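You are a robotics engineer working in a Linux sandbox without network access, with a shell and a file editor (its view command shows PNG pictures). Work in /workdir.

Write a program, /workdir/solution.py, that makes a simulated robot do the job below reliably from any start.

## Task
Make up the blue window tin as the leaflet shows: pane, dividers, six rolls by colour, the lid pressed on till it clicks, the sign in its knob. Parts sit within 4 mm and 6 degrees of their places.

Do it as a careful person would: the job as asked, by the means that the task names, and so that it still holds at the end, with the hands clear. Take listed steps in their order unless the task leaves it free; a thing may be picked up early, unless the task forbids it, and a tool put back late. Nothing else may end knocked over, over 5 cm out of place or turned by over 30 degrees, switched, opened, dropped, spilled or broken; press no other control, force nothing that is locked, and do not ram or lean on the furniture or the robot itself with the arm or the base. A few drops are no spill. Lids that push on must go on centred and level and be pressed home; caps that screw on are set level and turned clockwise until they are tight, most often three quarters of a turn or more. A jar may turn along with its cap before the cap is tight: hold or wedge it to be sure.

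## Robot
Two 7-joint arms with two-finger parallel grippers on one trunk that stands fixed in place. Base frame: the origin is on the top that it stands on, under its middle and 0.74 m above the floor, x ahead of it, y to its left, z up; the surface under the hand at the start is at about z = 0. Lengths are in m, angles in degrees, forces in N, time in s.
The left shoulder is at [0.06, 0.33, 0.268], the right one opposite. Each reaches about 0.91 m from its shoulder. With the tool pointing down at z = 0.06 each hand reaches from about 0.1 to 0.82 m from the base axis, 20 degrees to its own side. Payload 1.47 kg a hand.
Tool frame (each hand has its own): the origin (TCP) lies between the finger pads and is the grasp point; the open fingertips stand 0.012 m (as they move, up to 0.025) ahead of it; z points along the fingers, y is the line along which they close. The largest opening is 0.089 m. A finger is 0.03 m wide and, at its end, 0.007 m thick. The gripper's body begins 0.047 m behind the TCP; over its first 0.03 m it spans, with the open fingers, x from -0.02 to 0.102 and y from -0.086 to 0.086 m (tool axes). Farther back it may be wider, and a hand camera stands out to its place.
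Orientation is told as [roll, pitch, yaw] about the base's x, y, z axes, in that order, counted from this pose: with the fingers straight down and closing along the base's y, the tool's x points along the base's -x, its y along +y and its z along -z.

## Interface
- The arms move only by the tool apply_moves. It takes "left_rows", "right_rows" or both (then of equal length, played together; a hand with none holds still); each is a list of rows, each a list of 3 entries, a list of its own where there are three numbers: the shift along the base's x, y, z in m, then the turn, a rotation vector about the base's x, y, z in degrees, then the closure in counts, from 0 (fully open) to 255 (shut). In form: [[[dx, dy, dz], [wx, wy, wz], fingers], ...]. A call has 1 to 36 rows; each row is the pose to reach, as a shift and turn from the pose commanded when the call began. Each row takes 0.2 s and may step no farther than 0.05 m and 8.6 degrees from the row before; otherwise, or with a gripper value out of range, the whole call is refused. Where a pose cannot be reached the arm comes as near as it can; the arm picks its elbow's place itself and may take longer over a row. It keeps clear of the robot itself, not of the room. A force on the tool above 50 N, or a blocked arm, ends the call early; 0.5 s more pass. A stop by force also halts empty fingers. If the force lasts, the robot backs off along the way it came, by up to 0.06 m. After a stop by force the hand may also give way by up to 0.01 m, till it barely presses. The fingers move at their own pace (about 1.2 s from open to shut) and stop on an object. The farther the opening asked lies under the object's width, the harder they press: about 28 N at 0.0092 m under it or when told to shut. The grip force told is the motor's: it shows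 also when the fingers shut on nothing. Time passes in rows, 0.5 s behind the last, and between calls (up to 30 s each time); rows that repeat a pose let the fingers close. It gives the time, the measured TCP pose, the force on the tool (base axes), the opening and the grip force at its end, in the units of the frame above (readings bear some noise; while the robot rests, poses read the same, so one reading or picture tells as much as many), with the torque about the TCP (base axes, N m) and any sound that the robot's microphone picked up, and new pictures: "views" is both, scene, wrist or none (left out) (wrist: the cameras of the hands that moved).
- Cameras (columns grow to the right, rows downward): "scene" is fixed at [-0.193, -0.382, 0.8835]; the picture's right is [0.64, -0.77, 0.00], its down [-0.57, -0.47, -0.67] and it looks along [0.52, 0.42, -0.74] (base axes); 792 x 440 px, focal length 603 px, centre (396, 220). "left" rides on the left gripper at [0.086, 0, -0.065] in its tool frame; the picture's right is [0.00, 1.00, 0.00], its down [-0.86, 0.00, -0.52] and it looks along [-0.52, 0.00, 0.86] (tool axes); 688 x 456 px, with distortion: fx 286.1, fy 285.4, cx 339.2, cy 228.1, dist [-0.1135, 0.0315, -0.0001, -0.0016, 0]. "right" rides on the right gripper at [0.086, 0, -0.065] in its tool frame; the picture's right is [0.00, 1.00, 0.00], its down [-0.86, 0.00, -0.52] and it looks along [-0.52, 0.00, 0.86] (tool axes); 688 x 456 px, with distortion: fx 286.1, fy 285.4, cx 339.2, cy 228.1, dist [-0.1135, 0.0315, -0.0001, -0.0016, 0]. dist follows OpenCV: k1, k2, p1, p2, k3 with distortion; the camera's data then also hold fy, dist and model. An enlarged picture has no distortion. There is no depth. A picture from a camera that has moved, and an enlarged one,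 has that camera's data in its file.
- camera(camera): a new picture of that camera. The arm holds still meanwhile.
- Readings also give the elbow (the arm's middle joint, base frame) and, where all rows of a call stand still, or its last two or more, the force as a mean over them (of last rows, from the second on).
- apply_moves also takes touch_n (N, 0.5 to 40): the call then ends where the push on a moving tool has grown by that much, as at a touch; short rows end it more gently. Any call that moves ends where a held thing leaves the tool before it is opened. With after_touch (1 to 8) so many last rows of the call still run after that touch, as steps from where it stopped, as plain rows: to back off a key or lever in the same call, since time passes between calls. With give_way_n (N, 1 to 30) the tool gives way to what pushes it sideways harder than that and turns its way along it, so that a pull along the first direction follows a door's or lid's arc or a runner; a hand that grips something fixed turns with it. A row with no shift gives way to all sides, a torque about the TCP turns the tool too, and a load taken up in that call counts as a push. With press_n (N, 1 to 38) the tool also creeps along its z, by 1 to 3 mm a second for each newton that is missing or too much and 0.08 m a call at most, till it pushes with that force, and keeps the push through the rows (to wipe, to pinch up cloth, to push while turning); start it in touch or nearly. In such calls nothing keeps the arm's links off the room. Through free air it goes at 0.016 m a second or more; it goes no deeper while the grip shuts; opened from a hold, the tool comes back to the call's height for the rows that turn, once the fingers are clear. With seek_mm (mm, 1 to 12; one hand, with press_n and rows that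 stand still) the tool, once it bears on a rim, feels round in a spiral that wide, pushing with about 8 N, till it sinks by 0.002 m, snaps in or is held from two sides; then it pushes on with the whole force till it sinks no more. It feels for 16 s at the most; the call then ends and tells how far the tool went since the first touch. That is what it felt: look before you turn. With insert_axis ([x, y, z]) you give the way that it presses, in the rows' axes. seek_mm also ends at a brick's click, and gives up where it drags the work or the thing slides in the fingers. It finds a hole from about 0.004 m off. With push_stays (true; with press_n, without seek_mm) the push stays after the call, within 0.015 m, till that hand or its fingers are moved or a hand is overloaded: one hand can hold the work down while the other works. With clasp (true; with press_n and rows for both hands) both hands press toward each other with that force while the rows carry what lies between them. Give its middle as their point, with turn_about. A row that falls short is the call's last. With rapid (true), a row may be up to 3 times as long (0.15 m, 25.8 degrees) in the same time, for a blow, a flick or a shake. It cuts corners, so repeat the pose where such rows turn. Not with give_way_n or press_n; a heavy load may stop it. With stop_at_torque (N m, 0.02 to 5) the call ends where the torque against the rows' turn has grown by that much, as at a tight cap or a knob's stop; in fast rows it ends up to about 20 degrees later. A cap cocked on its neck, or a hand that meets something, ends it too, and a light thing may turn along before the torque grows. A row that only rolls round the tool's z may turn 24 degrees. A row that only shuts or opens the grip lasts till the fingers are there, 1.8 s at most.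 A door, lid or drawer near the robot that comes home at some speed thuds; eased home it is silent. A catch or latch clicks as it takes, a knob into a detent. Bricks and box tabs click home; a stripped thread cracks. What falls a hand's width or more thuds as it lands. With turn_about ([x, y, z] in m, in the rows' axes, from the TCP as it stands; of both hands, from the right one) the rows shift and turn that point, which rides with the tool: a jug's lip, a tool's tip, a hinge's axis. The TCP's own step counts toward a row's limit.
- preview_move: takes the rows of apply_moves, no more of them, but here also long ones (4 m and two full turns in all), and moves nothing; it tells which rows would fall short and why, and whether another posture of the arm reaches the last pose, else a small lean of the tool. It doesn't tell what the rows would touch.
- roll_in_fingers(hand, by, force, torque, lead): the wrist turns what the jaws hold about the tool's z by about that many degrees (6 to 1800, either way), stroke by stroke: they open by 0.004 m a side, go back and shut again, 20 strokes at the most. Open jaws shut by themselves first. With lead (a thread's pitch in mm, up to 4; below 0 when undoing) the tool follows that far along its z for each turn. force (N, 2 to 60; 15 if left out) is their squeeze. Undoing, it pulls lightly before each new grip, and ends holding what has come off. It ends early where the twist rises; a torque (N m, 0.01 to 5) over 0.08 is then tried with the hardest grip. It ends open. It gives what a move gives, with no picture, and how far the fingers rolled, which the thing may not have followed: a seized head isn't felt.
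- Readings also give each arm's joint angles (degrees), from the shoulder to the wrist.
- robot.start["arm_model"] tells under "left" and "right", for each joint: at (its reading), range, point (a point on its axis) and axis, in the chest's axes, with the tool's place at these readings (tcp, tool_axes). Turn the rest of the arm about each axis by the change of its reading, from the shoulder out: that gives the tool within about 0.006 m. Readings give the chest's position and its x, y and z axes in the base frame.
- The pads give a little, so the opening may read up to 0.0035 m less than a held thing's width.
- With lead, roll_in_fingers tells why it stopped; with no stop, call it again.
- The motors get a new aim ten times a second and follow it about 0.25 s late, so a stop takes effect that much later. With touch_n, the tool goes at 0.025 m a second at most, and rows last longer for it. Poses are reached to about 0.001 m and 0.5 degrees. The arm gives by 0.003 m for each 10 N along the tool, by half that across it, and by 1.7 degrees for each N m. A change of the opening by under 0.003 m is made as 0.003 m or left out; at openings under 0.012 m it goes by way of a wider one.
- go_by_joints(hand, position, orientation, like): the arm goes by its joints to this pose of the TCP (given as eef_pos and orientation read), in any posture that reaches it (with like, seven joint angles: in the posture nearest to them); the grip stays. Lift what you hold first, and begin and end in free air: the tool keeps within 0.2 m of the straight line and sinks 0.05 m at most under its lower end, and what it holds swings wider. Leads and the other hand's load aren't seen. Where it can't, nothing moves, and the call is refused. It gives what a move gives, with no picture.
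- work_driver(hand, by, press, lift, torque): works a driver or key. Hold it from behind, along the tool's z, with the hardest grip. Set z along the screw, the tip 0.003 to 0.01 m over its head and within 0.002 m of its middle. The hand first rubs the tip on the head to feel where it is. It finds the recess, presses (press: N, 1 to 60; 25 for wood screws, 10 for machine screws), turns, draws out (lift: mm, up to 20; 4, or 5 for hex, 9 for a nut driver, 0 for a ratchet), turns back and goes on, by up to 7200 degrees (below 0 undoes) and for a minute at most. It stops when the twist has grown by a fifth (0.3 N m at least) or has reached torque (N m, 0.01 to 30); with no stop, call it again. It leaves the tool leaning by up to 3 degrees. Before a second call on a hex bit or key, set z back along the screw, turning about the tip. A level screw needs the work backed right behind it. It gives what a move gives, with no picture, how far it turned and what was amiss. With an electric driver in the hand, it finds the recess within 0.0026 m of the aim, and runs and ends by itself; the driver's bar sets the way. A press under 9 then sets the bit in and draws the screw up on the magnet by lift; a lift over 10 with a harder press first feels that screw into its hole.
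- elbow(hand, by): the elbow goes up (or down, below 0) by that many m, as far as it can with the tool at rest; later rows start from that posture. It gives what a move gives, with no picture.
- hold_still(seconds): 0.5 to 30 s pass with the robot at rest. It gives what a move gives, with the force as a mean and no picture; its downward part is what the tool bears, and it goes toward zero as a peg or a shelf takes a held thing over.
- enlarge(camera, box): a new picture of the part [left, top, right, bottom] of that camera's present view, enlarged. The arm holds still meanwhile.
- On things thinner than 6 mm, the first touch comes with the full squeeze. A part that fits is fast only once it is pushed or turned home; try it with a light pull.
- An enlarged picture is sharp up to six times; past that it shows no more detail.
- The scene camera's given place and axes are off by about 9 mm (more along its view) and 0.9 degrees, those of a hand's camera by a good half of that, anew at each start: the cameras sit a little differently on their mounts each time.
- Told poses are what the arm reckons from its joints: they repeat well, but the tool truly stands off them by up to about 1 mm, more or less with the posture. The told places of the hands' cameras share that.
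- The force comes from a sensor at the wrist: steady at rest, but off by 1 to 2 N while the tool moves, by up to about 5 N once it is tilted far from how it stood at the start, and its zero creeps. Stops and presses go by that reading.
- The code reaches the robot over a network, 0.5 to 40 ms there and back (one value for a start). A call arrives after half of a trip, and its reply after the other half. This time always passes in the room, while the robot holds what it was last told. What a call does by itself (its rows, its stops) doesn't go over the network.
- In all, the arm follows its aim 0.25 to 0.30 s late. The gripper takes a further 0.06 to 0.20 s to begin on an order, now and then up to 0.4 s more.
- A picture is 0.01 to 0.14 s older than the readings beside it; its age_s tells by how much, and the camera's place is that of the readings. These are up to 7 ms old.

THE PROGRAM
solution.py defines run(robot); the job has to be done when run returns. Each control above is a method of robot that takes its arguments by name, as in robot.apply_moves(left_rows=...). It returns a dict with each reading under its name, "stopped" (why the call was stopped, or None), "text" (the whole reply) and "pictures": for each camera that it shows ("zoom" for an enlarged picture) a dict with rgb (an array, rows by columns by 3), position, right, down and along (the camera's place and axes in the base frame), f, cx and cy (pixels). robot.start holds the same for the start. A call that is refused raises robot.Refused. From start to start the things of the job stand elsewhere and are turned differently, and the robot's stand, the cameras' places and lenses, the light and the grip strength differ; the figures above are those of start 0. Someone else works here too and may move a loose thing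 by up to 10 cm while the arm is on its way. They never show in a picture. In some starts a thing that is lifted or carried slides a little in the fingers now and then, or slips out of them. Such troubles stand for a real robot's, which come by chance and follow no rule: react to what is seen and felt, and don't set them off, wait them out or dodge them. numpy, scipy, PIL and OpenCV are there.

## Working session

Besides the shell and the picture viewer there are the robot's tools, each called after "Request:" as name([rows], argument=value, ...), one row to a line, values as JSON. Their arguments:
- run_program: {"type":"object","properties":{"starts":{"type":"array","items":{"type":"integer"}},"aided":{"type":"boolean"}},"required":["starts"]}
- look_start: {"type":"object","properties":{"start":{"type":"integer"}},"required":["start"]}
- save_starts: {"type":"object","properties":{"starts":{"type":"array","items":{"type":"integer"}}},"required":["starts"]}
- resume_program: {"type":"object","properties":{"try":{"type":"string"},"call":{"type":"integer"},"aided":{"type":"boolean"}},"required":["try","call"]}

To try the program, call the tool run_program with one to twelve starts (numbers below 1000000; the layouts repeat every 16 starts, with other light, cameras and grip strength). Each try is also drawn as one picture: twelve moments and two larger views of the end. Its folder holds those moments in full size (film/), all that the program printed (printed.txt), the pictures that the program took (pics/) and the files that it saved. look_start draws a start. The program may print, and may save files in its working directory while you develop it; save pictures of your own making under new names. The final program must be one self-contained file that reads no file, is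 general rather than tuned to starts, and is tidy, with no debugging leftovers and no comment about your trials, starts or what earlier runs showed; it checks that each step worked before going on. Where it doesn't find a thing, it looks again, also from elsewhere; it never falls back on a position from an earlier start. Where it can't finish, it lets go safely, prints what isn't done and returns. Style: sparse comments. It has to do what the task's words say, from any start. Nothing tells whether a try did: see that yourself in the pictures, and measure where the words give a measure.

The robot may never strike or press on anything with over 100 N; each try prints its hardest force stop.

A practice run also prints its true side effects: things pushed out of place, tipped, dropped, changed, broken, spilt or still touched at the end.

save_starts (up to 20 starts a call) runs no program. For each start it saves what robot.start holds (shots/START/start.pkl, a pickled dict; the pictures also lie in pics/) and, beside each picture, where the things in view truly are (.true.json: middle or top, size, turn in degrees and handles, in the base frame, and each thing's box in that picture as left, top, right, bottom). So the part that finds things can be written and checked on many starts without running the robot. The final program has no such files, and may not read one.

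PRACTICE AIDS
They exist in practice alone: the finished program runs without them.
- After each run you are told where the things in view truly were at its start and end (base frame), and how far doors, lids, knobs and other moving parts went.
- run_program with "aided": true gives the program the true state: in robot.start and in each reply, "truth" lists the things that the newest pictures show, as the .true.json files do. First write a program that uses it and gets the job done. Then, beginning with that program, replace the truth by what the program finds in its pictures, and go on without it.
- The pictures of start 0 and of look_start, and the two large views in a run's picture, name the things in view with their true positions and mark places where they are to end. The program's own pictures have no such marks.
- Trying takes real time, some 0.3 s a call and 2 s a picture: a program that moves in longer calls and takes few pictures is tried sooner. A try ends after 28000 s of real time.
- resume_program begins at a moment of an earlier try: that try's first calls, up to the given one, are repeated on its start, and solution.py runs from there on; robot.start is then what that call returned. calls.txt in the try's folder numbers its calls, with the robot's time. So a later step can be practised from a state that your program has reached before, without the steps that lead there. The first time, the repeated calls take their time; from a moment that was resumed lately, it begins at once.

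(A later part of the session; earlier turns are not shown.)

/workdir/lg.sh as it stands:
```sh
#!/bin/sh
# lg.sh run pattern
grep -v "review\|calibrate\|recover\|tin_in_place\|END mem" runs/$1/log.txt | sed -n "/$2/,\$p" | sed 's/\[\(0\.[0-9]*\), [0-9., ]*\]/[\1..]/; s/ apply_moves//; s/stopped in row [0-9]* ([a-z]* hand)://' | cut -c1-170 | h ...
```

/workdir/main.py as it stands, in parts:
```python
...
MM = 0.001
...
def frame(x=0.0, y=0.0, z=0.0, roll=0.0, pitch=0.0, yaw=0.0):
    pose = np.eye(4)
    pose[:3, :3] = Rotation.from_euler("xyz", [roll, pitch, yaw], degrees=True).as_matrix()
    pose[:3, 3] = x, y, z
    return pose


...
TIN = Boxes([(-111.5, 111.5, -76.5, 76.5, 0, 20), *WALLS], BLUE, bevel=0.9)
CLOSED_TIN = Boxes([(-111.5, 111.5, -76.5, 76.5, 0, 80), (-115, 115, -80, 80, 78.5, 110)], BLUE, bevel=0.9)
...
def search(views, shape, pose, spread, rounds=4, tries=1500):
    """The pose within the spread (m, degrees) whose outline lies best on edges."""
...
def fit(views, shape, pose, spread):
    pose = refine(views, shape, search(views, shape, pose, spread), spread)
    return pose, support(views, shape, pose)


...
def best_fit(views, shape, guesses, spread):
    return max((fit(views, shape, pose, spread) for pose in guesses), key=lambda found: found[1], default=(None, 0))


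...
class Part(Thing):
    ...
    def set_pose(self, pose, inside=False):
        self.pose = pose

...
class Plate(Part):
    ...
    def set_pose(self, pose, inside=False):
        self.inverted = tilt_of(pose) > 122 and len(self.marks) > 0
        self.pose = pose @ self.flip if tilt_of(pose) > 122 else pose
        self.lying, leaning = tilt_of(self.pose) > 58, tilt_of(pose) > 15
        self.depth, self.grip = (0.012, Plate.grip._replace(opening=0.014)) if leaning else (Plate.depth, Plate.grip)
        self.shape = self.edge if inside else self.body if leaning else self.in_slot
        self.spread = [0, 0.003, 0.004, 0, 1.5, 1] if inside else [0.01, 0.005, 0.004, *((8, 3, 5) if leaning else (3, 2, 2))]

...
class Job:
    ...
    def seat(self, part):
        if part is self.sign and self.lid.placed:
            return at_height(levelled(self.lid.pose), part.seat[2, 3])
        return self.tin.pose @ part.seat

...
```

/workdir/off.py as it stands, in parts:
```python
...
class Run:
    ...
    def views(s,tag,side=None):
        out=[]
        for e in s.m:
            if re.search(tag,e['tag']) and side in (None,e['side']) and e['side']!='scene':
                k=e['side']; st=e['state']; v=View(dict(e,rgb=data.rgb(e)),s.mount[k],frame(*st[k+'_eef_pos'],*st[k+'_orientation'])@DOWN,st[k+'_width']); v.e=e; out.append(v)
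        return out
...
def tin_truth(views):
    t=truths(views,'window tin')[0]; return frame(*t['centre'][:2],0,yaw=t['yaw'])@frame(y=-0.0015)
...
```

```bash
cd /workdir; F='find_parts\|lower\|heard: thud'; ./lg.sh 037_start374 "DROP short" 24 | grep -v "$F"; echo; ./lg.sh 037_start375 "DROP short" 40 | grep -v "$F"; echo; ./lg.sh 037_start376 "DROP short" 8 | grep -v "$F"; echo; ./lg.sh 037_start377 "DROP long" 36 | grep -v "$F"
```

```text
   360 DROP short divider 0.092 [218.5 48.0 159.3][179.5 15.2 17.1]
   361 TROUBLE #220 set_in:short_divider the short divider is not in the fingers [0.89]
   436 find_fallen:short_divider #267 [0.53..] [177.6 121.0 15.3][1.8 -0.2 17.4] vs truth [6.2 80.5 -14.3] tilt 23
   496 TROUBLE #297 inspect:short_divider the short divider is not where it was [0.52..]
   566 find_fallen:short_divider #342 [0.5..] None 
   602 check:short_divider #357 False [0.1..] False 
   602 find_fallen:short_divider #357 [0.49..] [224.5 229.5 13.2][-3.4 7.5 102.5] vs truth [-75.3 95.7 0.6] tilt 0
   637 TROUBLE #370 inspect:short_divider the short divider is not where it was [0.4..]
   705 find_fallen:short_divider #414 [0.49..] [172.5 120.7 15.9][3.2 -0.1 17.4] vs truth [1.4 80.8 -15.7] tilt 23
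   761 TROUBLE #444 inspect:short_divider the short divider is not where it was [0.55..]
   835 find_fallen:short_divider #489 [0.56..] None 
   867 check:short_divider #504 False [0.1..] False 
   867 find_fallen:short_divider #504 [0.64..] [205.9 -30.2 22.1][40.4 3.3 109.1] vs truth [-68.5 -13.4 -9.1] tilt 23
   905 TROUBLE #519 inspect:short_divider the short divider is not where it was [0.56..]
   976 find_fallen:short_divider #564 [0.52..] None 
  1013 check:short_divider #580 False [0.11..] False 
  1013 find_fallen:short_divider #580 [0.47..] [223.7 230.4 10.3][-3.8 5.9 102.2] vs truth [-75.4 96.1 0.7] tilt 0
  1013 RESULT [('long divider', 2, True), ('short divider', 6, False), ('short divider', 0, False), ('white roll', 0, False), ('white roll', 0, False)]

   240 DROP short divider 4 [321.0 454.1 224.2][-176.5 -1.0 101.0]
   307 find_fallen:short_divider #173 [0.62..] [317.0 451.9 21.8][74.3 0.9 101.2] vs truth [-1.6 -2.3 -1.6] tilt 70
   350 inspect:short_divider #193 left [0.7..] [356.8 522.2 7.4][5.7 -0.7 101.1] vs truth [0.4 0.2 -0.8] tilt 5
   373 pick:short_divider #202 left [0.83] cost 10 tilt 6 0.0029 
   379 DROP short divider 4 [362.9 522.6 225.9][-171.8 2.3 101.6]
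   535 find_fallen:short_divider #296 [0.6..] [353.1 512.3 22.9][88.8 -0.9 102.1] vs truth [2.0 -1.6 0.9] tilt 94
   700 find_fallen:short_divider #384 [0.6..] [353.2 512.4 23.4][89.7 -0.7 102.2] vs truth [2.1 -1.5 1.0] tilt 94
   864 find_fallen:short_divider #472 [0.61..] [353.2 512.3 23.5][89.9 -0.6 102.2] vs truth [2.0 -1.5 1.0] tilt 94
   864 RESULT [('long divider', 1, True), ('short divider', 6, False), ('short divider', 1, False)]

   346 DROP short divider 0.082 [204.2 -134.5 147.1][180.0 0.1 -79.3]
   347 TROUBLE #199 set_in:short_divider the short divider is not in the fingers [0.98]
   433 find_fallen:short_divider #249 [0.58..] [258.6 -69.6 58.9][91.1 -0.5 11.2] vs truth [65.3 25.3 -25.2] tilt 0
   498 inspect:short_divider #275 right [0.51..] [256.8 -69.1 54.3][85.1 -0.0 11.3] vs truth [63.6 26.8 -23.3] tilt 0
   498 TROUBLE #275 nudge:short_divider the short divider is out of reach []
   556 inspect:short_divider #301 right [0.49..] [258.8 -68.6 59.1][90.1 -0.1 11.3] vs truth [65.6 26.9 -25.7] tilt 0
   556 TROUBLE #301 nudge:short_divider the short divider is out of reach []

   167 DROP long divider 0.111 [215.4 -150.4 176.2][-178.0 0.2 -65.1]
   168 TROUBLE #102 set_in:long_divider the long divider is not in the fingers [0.94]
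   248 find_fallen:long_divider #150 [0.58..] [212.1 -150.7 59.5][109.7 -0.2 115.1] vs truth [1.6 25.1 16.4] tilt 0
   305 inspect:long_divider #178 right [0.57..] [212.8 -150.4 59.7][105.4 -0.1 115.0] vs truth [1.6 26.3 19.0] tilt 0
   328 TROUBLE #187 pick:long_divider the long divider is not in the fingers [0.6]
   400 find_fallen:long_divider #232 [0.51..] [185.4 -160.1 14.3][37.4 -0.3 115.6] vs truth [4.5 15.4 -6.0] tilt 0
   452 inspect:long_divider #260 right [0.56..] [190.5 -157.0 11.6][30.2 0.2 115.3] vs truth [5.1 13.0 -3.2] tilt 0
   475 TROUBLE #270 pick:long_divider the long divider is askew or not alone in the fingers [0.6]
   519 inspect:long_divider #301 right [0.59..] [187.4 -158.1 11.8][31.1 0.2 115.1] vs truth [5.4 13.6 -3.7] tilt 0
   540 TROUBLE #311 pick:long_divider the long divider is askew or not alone in the fingers [0.56]
   586 inspect:long_divider #340 left [0.6..] [211.7 -152.7 4.4][0.0 0.0 115.0] vs truth [0.4 0.1 0.4] tilt 0
   612 pick:long_divider #350 left [0.99] cost 2 tilt 0 0.0029 
   639   #358 left [212.3 -152.6 65.7] F [1.0, 0.4, 2.3] w 0.0029  touch
   662 check:long_divider #374 True [0.95..] [0.0 -0.6 -0.1][-0.0 0.1 0.0] vs truth [0.7 -0.5 -0.1] tilt 0
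   680 inspect:short_divider #384 left [0.92..] [349.0 199.9 7.6][0.0 0.0 92.1] vs truth [-0.1 -0.0 -0.4] tilt 0
   700 pick:short_divider #393 left [0.99] cost 11 tilt 0 0.0029 
   714 DROP short divider 0.123 [226.9 -185.1 188.5][178.1 -0.2 24.9]
   715 TROUBLE #403 set_in:short_divider the short divider is not in the fingers [0.86]
   806 TROUBLE #455 inspect:short_divider the short divider is not where it was [0.62..]
   879 find_fallen:short_divider #500 [0.5..] None 
   908 check:short_divider #513 True [1.0, 1.0] [0.0 0.1 -0.4][0.0 0.0 -0.3] vs truth [0.1 0.1 -0.4] tilt 0
   927 inspect:short_divider #524 left [0.88..] [301.2 138.6 7.9][0.0 0.0 92.1] vs truth [0.6 -0.2 -0.1] tilt 0
   949 pick:short_divider #534 left [0.97] cost 10 tilt 0 0.0029 
  1002 check:short_divider #560 True [0.98..] [0.0 -0.6 -0.3][0.0 -0.1 -0.0] vs truth [0.7 -0.1 -0.3] tilt 0
  1046 inspect:white_roll #587 right [0.88] [405.1 -439.4 57.4][0.0 0.0 0.0] vs truth [0.1 0.6 0.4] tilt 0
  1065 pick:white_roll #596 right [0.87] cost 2 tilt 15 0.0493 
  1076 DROP white roll 0.087 [213.9 -231.2 194.1][179.9 14.9 25.2]
  1077 TROUBLE #606 set_in:white_roll the white roll is not in the fingers [0.91]
```

```bash
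cd /workdir && F='find_parts\|lower\|heard: thud'; ./lg.sh 037_start379 "DROP long" 36 | grep -v "$F"; echo; ./lg.sh 037_start380 "DROP long" 8 | grep -v "$F"; echo; ./lg.sh 037_start381 "DROP long" 90 | grep -v "$F" | awk '!/touch/ || n++<0 {print; n=0; next} n<=1 {print}'
```

```text
   177 DROP long divider 0.123 [223.4 74.7 187.6][-177.4 0.0 -14.6]
   177 TROUBLE #104 set_in:long_divider the long divider is not in the fingers [0.87]
   253 find_fallen:long_divider #150 [0.59..] [216.9 108.6 13.4][-35.1 -0.2 165.1] vs truth [15.5 -14.4 -4.9] tilt 0
   310 inspect:long_divider #180 left [0.53..] [222.1 103.7 11.6][-30.5 -0.1 165.2] vs truth [9.2 -13.1 -3.4] tilt 0
   330   #188 left [211.8 61.8 84.2] F [0.5..] w 0.0137  touch
   332 TROUBLE #189 pick:long_divider the hand met something beside the long divider [0.78]
   378 inspect:long_divider #222 left [0.66..] [227.5 95.6 8.3][-23.0 -0.2 165.1] vs truth [1.8 -9.9 -2.0] tilt 0
   401   #230 left [220.8 67.8 76.8] F [0.7..] w 0.0144  touch
   402 TROUBLE #231 pick:long_divider the hand met something beside the long divider [0.68]
   452 inspect:long_divider #264 left [0.64..] [226.2 96.2 8.5][-23.4 -0.4 165.1] vs truth [3.2 -10.0 -2.0] tilt 0
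   470   #272 left [219.3 67.2 77.6] F [0.6..] w 0.0144  touch
   471 TROUBLE #273 pick:long_divider the hand met something beside the long divider [0.79]
   526 inspect:long_divider #305 right [0.64..] [222.6 71.1 4.9][5.1 -0.3 165.6] vs truth [0.3 1.7 0.6] tilt 0
   548 pick:long_divider #316 right [0.89] cost 2 tilt 5 0.0029 
   609   #345 right [221.1 69.4 69.7] F [-0.2, -1.2, 0.2] w 0.0029  touch
   636 check:long_divider #363 True [0.96..] [-0.0 -0.4 0.2][0.0 -0.1 0.1] vs truth [-0.0 -0.2 0.2] tilt 0
   679 inspect:short_divider #393 left [0.9..] [245.2 361.7 7.8][0.0 0.0 101.4] vs truth [-0.4 -0.2 -0.2] tilt 0
   701 pick:short_divider #404 left [0.92] cost 14 tilt 25 0.0029 
   715 DROP short divider 0.123 [254.2 52.0 190.6][-178.0 25.1 -104.5]
   716 TROUBLE #415 set_in:short_divider the short divider is not in the fingers [0.85]
   790 find_fallen:short_divider #460 [0.59..] [201.6 108.0 15.1][-37.0 -1.0 165.1] vs truth [64.3 -14.2 -5.3] tilt 0
   852 inspect:short_divider #490 left [0.52..] [201.0 109.4 16.3][-38.0 -0.2 165.3] vs truth [65.5 -16.2 -4.7] tilt 0
   874   #498 left [187.4 54.0 89.0] F [0.5..] w 0.0137  touch
   875 TROUBLE #499 pick:short_divider the hand met something beside the short divider [0.68]
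   925 TROUBLE #532 inspect:short_divider the short divider is not where it was [0.73..]
  1002 find_fallen:short_divider #576 [0.55..] [192.6 74.7 59.3][102.3 -0.3 165.2] vs truth [64.9 25.7 19.4] tilt 0
  1069 inspect:short_divider #609 left [0.52..] [191.1 75.7 58.3][90.5 -0.3 165.3] vs truth [66.7 25.9 25.6] tilt 0
  1069 TROUBLE #609 nudge:short_divider the short divider is out of reach []
  1129 inspect:short_divider #643 left [0.58..] [191.0 75.6 58.6][91.1 -0.2 165.3] vs truth [66.6 26.3 25.2] tilt 0
  1129 TROUBLE #643 nudge:short_divider the short divider is out of reach []
  1170 RESULT [('long divider', 5, True), ('short divider', 6, False), ('short divider', 0, False), ('white roll', 0, False), ('white roll', 0, False)]

   170 DROP long divider 0.050 [271.9 12.3 115.1][-179.9 -0.1 -13.8]
   171 TROUBLE #98 set_in:long_divider the long divider is not in the fingers [0.95]
   245 find_fallen:long_divider #142 [0.59..] [279.3 44.2 14.7][-36.2 -0.3 166.4] vs truth [-0.1 -14.9 -4.4] tilt 0
   290 TROUBLE #164 inspect:long_divider the long divider is not where it was [0.58..]
   366 find_fallen:long_divider #207 [0.56..] [264.6 -16.3 14.2][34.5 -0.2 166.3] vs truth [-0.0 15.6 -4.3] tilt 0
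   413 inspect:long_divider #229 left [0.49..] [270.4 8.6 5.2][5.6 -0.2 166.3] vs truth [0.1 2.9 0.7] tilt 0

   151 DROP long divider 0.101 [333.5 187.2 165.5][179.3 0.1 28.5]
   152 TROUBLE #88 set_in:long_divider the long divider is not in the fingers [0.87]
   222 find_fallen:long_divider #130 [0.57..] [342.2 157.6 12.7][-32.3 0.1 28.7] vs truth [-7.3 -13.7 -3.4] tilt 0
   264 inspect:long_divider #149 left [0.51..] [325.8 174.8 5.2][-6.7 0.3 28.5] vs truth [-13.3 -2.3 0.7] tilt 0
   286 pick:long_divider #158 left [0.9] cost 1 tilt 7 0.0027 
   316   #177 left [338.2 180.3 155.0] F [0.6..] w 0.0027  touch
   425 inspect:long_divider #255 left [0.87..] [334.9 179.8 4.1][0.0 0.0 28.8] vs truth [-0.2 -0.1 0.1] tilt 0
   448 pick:long_divider #264 left [1.0] cost 1 tilt 0 0.0027 
   475   #272 left [334.1 180.4 64.8] F [0.5..] w 0.0027  touch
   491 check:long_divider #284 True [0.95..] [-0.0 -0.1 0.1][0.0 0.2 -0.0] vs truth [1.0 0.5 0.1] tilt 0
   506 inspect:short_divider #293 left [0.69..] [416.1 496.7 8.5][0.0 0.0 93.8] vs truth [-0.2 1.0 0.5] tilt 0
   529 pick:short_divider #302 left [1.0] cost 10 tilt 0 0.0027 
   541 DROP short divider 0.077 [302.7 163.6 141.8][180.0 0.0 -60.8]
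   542 TROUBLE #311 set_in:short_divider the short divider is not in the fingers [0.91]
   609 find_fallen:short_divider #353 [0.6..] [256.2 -41.7 0.3][82.4 -3.0 172.1] vs truth [16.5 -4.7 -183.7] tilt 0
   659 inspect:short_divider #376 right [0.43..] [263.0 13.7 5.5][-93.4 -0.6 172.6] vs truth [20.2 17.7 182.5] tilt 0
   684   #381 right [348.5 -13.5 31.9] F [-0.6, -0.1, -0.2] w 0.0  touch
   715 nudge:short_divider #400 
   736 inspect:short_divider #413 right [0.39..] [262.9 13.5 5.5][-93.3 -0.4 172.5] vs truth [20.0 17.8 182.7] tilt 0
   754   #418 right [241.4 -59.4 63.2] F [-0.6, 0.1, 0.4] w 0.0  touch
   754 TROUBLE #418 nudge:short_divider the fingers met something over the short divider []
   792 inspect:short_divider #443 left [0.43..] [262.5 14.2 5.0][-91.4 -0.7 172.7] vs truth [20.9 23.5 181.4] tilt 0
   822   #451 left [187.1 -4.2 27.5] F [0.8, 0.4, -0.2] w 0.0  touch
   845 nudge:short_divider #465 
   863 inspect:short_divider #477 left [0.43..] [266.3 14.0 5.1][-88.3 -0.5 172.4] vs truth [16.4 31.6 179.7] tilt 0
   892   #485 left [190.7 -3.7 29.2] F [0.8, 0.3, -0.2] w 0.0  touch
   913 nudge:short_divider #499 
   931 inspect:short_divider #511 left [0.48..] [269.0 13.9 5.3][-92.6 -1.1 172.3] vs truth [13.2 20.1 181.4] tilt 0
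   954   #516 left [353.8 -13.5 31.9] F [0.8..] w 0.0  touch
   984 nudge:short_divider #533 
  1003 inspect:short_divider #545 left [0.44..] [267.0 16.7 1.7][-79.7 -0.2 174.2] vs truth [21.0 56.4 169.4] tilt 0
  1027   #553 left [217.2 -0.1 53.9] F [0.5..] w 0.0653  touch
  1028 TROUBLE #554 pick:short_divider the hand met something beside the short divider [0.56]
  1068 TROUBLE #580 inspect:short_divider the short divider is not where it was [0.47..]
  1140 find_fallen:short_divider #623 [0.5..] None 
  1169 check:short_divider #633 True [0.99..] [0.0 0.9 0.3][-0.0 -0.3 -0.1] vs truth [0.3 0.7 0.3] tilt 0
  1184 inspect:short_divider #642 left [0.88..] [368.9 434.0 8.3][0.0 0.0 93.7] vs truth [0.0 0.1 0.3] tilt 0
  1207 pick:short_divider #651 left [0.95] cost 10 tilt 0 0.0027 
  1251 check:short_divider #672 True [0.99..] [-0.0 1.2 0.4][-0.0 -0.3 -0.6] vs truth [0.1 0.1 0.4] tilt 0
  1286 inspect:white_roll #692 right [0.86] [398.5 -131.7 57.1][0.0 0.0 0.0] vs truth [-0.5 -0.7 0.1] tilt 0
  1306 pick:white_roll #701 right [0.78] cost 3 tilt 0 0.0496 
  1317 DROP white roll 0.123 [255.5 175.9 227.0][-179.1 -0.1 119.1]
  1318 TROUBLE #711 set_in:white_roll the white roll is not in the fingers [0.85]
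  1390 find_fallen:white_roll #757 [0.8..] [251.6 175.5 53.3][0.0 0.0 0.0] vs truth [-1.4 0.5 0.3] tilt 0
  1430 inspect:white_roll #779 left [0.78] [251.7 175.2 53.3][0.0 0.0 0.0] vs truth [-1.3 0.2 0.3] tilt 0
  1447   #787 left [252.1 174.9 109.8] F [-0.2, 0.9, 0.8] w 0.0639  touch
  1448 TROUBLE #788 pick:white_roll the hand met something beside the white roll [0.88]
  1484 inspect:white_roll #813 left [0.82] [251.8 175.4 53.0][0.0 0.0 0.0] vs truth [-1.2 0.4 0.0] tilt 0
  1502   #821 left [254.0 172.2 113.0] F [0.1..] w 0.0639  touch
  1502 TROUBLE #822 pick:white_roll the hand met something beside the white roll [0.79]
  1546 inspect:white_roll #847 right [0.83] [252.9 174.8 53.2][0.0 0.0 0.0] vs truth [-0.1 -0.2 0.2] tilt 0
  1560   #853 right [253.2 175.1 109.6] F [-1.1, -0.4, -0.3] w 0.0636  touch
  1561 TROUBLE #854 pick:white_roll the hand met something beside the white roll [0.78]
  1602 inspect:white_roll #878 right [0.8] [253.1 174.6 52.9][0.0 0.0 0.0] vs truth [0.1 -0.4 -0.1] tilt 0
  1620   #885 right [255.3 171.8 112.7] F [-0.9, -0.5, 0.1] w 0.0636  touch
  1621 TROUBLE #886 pick:white_roll the hand met something beside the white roll [0.87]
  1642 RESULT [('long divider', 3, True), ('short divider', 5, True), ('short divider', 1, True), ('white roll', 6, False), ('white roll', 0, False)]
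```

```bash
cd /workdir && python3 - <<'E'
import glob,re
n=0
for f in sorted(glob.glob('runs/*/log.txt')):
    L=[l for l in open(f) if 'head pan' not in l or 'left the tool' in l]
    n+=sum(bool(re.search(r' pick:\S+ #',l)) for l in L)
    for i,l in enumerate(L):
        if 'TROUBLE' in l and 'not in the fingers' in l and not any('DROP' in x for x in L[max(i-2,0):i]):
            prev=L[i-1].strip() if 'left the tool' in L[i-1] or 'thud' in L[i-1] else ''
            m=re.search(r'(apply_moves|go_by_joints|hold_still) \w+ (\[[^\]]*\]).* w (\S+)',prev)
            if m and float(m[2].split()[-1][:-1])>60: print(f[5:17],l.split()[3],m[1],m[2],m[3])
print(n)
E
```

```text
020_start215 pick:pink_roll apply_moves [471.1 -26.2 238.0] 0.0394
020_start217 lower apply_moves [218.1 -147.9 212.7] 0.0
020_start218 set_in:pink_roll go_by_joints [396.2 -140.0 255.0] 0.0395
020_start218 set_in:sign go_by_joints [330.6 362.8 248.2] 0.0
021_start320 pick:short_divider apply_moves [339.2 414.7 203.9] 0.0
021_start324 pick:short_divider apply_moves [157.2 0.0 206.9] 0.0473
022_start330 pick:short_divider apply_moves [332.0 438.2 175.2] 0.0
022_start331 pick:lid apply_moves [262.6 -206.1 210.7] 0.0
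023_start335 pick:pane apply_moves [495.5 341.8 239.7] 0.0
024_start335 pick:short_divider apply_moves [391.6 357.2 183.2] 0.0
024_start335 set_in:green_roll go_by_joints [433.9 -50.1 240.3] 0.04
024_start337 set_in:long_divider go_by_joints [321.4 36.7 240.7] 0.0
024_start344 pick:white_roll apply_moves [431.9 -370.4 240.3] 0.04
024_start344 pick:green_roll apply_moves [429.4 -286.4 238.4] 0.04
025_start341 pick:short_divider apply_moves [302.9 354.2 168.6] 0.0
025_start341 set_in:short_divider go_by_joints [380.4 328.1 242.5] 0.0
029_start350 pick:pane apply_moves [451.9 444.9 214.0] 0.0
029_start351 pick:white_roll apply_moves [433.0 -270.6 226.2] 0.0396
029_start351 pick:pink_roll apply_moves [432.8 -355.4 240.5] 0.0401
029_start352 pick:green_roll apply_moves [461.8 -158.7 240.5] 0.0398
029_start355 pick:long_divider apply_moves [382.3 288.1 171.2] 0.0
033_start350 lower apply_moves [247.6 217.3 187.5] 0.0
035_start366 hand_over:long_divider go_by_joints [369.0 182.9 265.0] 0.0467
035_start368 pick:lid apply_moves [208.9 -136.0 225.8] 0.0
036_start358 pick:short_divider apply_moves [289.6 199.0 97.1] 0.0468
036_start370 pick:pane apply_moves [421.0 351.6 206.3] 0.0
036_start370 pick:pane apply_moves [469.2 390.2 241.0] 0.0751
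036_start371 pick:short_divider apply_moves [329.8 312.5 170.1] 0.0
815
```

```bash
cd /workdir && sed -n '/^ *379 DROP/,$p' runs/037_start375/log.txt | cut -c1-200 | head -12; ./lg.sh 033_start350 "TROUBLE.*lower" 8
cat > t49.py <<'E'
from t39 import *
import glob,sys,collections
res=collections.defaultdict(list)
for run in [d[5:] for d in sorted(glob.glob('runs/029_*')+glob.glob('runs/024_*'))]:
    try: R=Run(run)
    except Exception as e: print(run,e); continue
    M=R.m; groups=[]; 
    for e in M:
        if e['tag'].startswith('review'):
            if groups and e['n']-groups[-1][-1]['n']<7 and groups[-1][-1]['tag']==e['tag'] and len(groups[-1])<3: groups[-1].append(e)
            else: groups.append([e])
    k=0
    for g in groups:
        R.m=g; V=R.views(''); j=Job(Rob); k+=':' in g[0]['tag']
        j.tin.pose=tin_truth(V); j.tin.pose=fit(V,CLOSED_TIN if k>10 else TIN,j.tin.pose,[.003,.003,0,0,0,1])[0]
        for i,there in ((k-1,True),(k,False)):
            if 0<=i<12 and (i<5 or i>8) and (':' in g[0]['tag'] or not there):
                p=j.parts[i]; p.set_pose(j.seat(p),True); seat=j.seat(p)
                pose,score=fit(V,p.shape,seat,np.minimum(p.spread,[0.002,0.002,0.0005,1,0.3,1]))
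                o=best_fit(V,p.shape,[frame(z=z)@seat for z in np.arange(0,0.03 if score<0.5 else MM,0.007)],p.spread)[1]
                res[p.name.split()[-1] if 'roll' in p.name else p.name,there].append((score,o))
for k in sorted(res): a=np.array(res[k]); print(k,len(a),np.percentile(a[:,0],[0,10,50,90,100]),np.percentile(a[:,1],[0,10,50,90,100]))
E
timeout 550 python3 t49.py
```

```text
   379 DROP short divider 4 [362.9 522.6 225.9][-171.8 2.3 101.6]
   382 recover #209 
   439 find_parts #247 short divider None  short divider None  missing: short divider,short divider
   474 review #259 right 0.47 [279.8 164.4 0.0][0.0 0.0 166.5] vs truth [0.3 1.1 0.0] tilt 0
   508 find_parts #284 short divider None  short divider None  missing: short divider,short divider
   535 find_fallen:short_divider #296 [0.6, 0.61, 0.57, 0.57, 0.58, 0.56] [353.1 512.3 22.9][88.8 -0.9 102.1] vs truth [2.0 -1.6 0.9] tilt 94
   606 find_parts #335 short divider None  short divider None  missing: short divider,short divider
   640 review #347 right 0.42 [279.9 164.8 0.0][0.0 0.0 166.5] vs truth [0.3 0.7 0.0] tilt 0
   674 find_parts #372 short divider None  short divider None  missing: short divider,short divider
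   700 find_fallen:short_divider #384 [0.6, 0.58, 0.58, 0.6, 0.58, 0.59] [353.2 512.4 23.4][89.7 -0.7 102.2] vs truth [2.1 -1.5 1.0] tilt 94
   768 find_parts #421 short divider None  short divider None  missing: short divider,short divider
   802 review #433 right 0.42 [279.8 164.7 0.0][0.0 0.0 166.5] vs truth [0.4 0.9 0.0] tilt 0
   375 TROUBLE #134 lower the pane is not in the fingers []
   415 find_parts #164 pane None  missing: pane
   444 find_fallen:pane #180 [0.48..] None 
   478 check:pane #193 True [0.66..] [0.0 0.0 0.1][0.0 0.3 -0.1] vs truth [-1.2 -0.9 0.1] tilt 0
('lid', False) 16 [0.2  0.21 0.23 0.32 0.35] [0.28 0.32 0.37 0.43 0.51]
('lid', True) 13 [0.27 0.68 0.76 0.85 0.89] [0.37 0.68 0.77 0.85 0.89]
('long divider', False) 17 [0.08 0.1  0.14 0.16 0.17] [0.16 0.17 0.2  0.28 0.32]
('long divider', True) 15 [0.92 0.95 0.96 0.97 0.97] [0.92 0.95 0.96 0.97 0.97]
('pane', False) 23 [0.09 0.12 0.14 0.28 0.34] [0.15 0.17 0.21 0.35 0.52]
('pane', True) 15 [0.57 0.64 0.74 0.8  0.91] [0.63 0.65 0.78 0.89 0.91]
('roll', False) 67 [0.   0.   0.24 0.3  0.47] [0.   0.   0.3  0.37 0.62]
('roll', True) 28 [0.78 0.84 0.89 0.93 0.97] [0.78 0.84 0.88 0.93 0.97]
('short divider', False) 35 [0.06 0.07 0.1  0.15 0.21] [0.11 0.13 0.23 0.33 0.4 ]
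('short divider', True) 30 [0.9  0.95 0.98 0.99 0.99] [0.9  0.95 0.98 0.99 1.  ]
('sign', False) 25 [0.03 0.07 0.11 0.18 0.21] [0.14 0.18 0.21 0.24 0.29]
('sign', True) 13 [0.15 0.83 0.94 1.   1.  ] [0.22 0.83 0.94 1.   1.  ]
```

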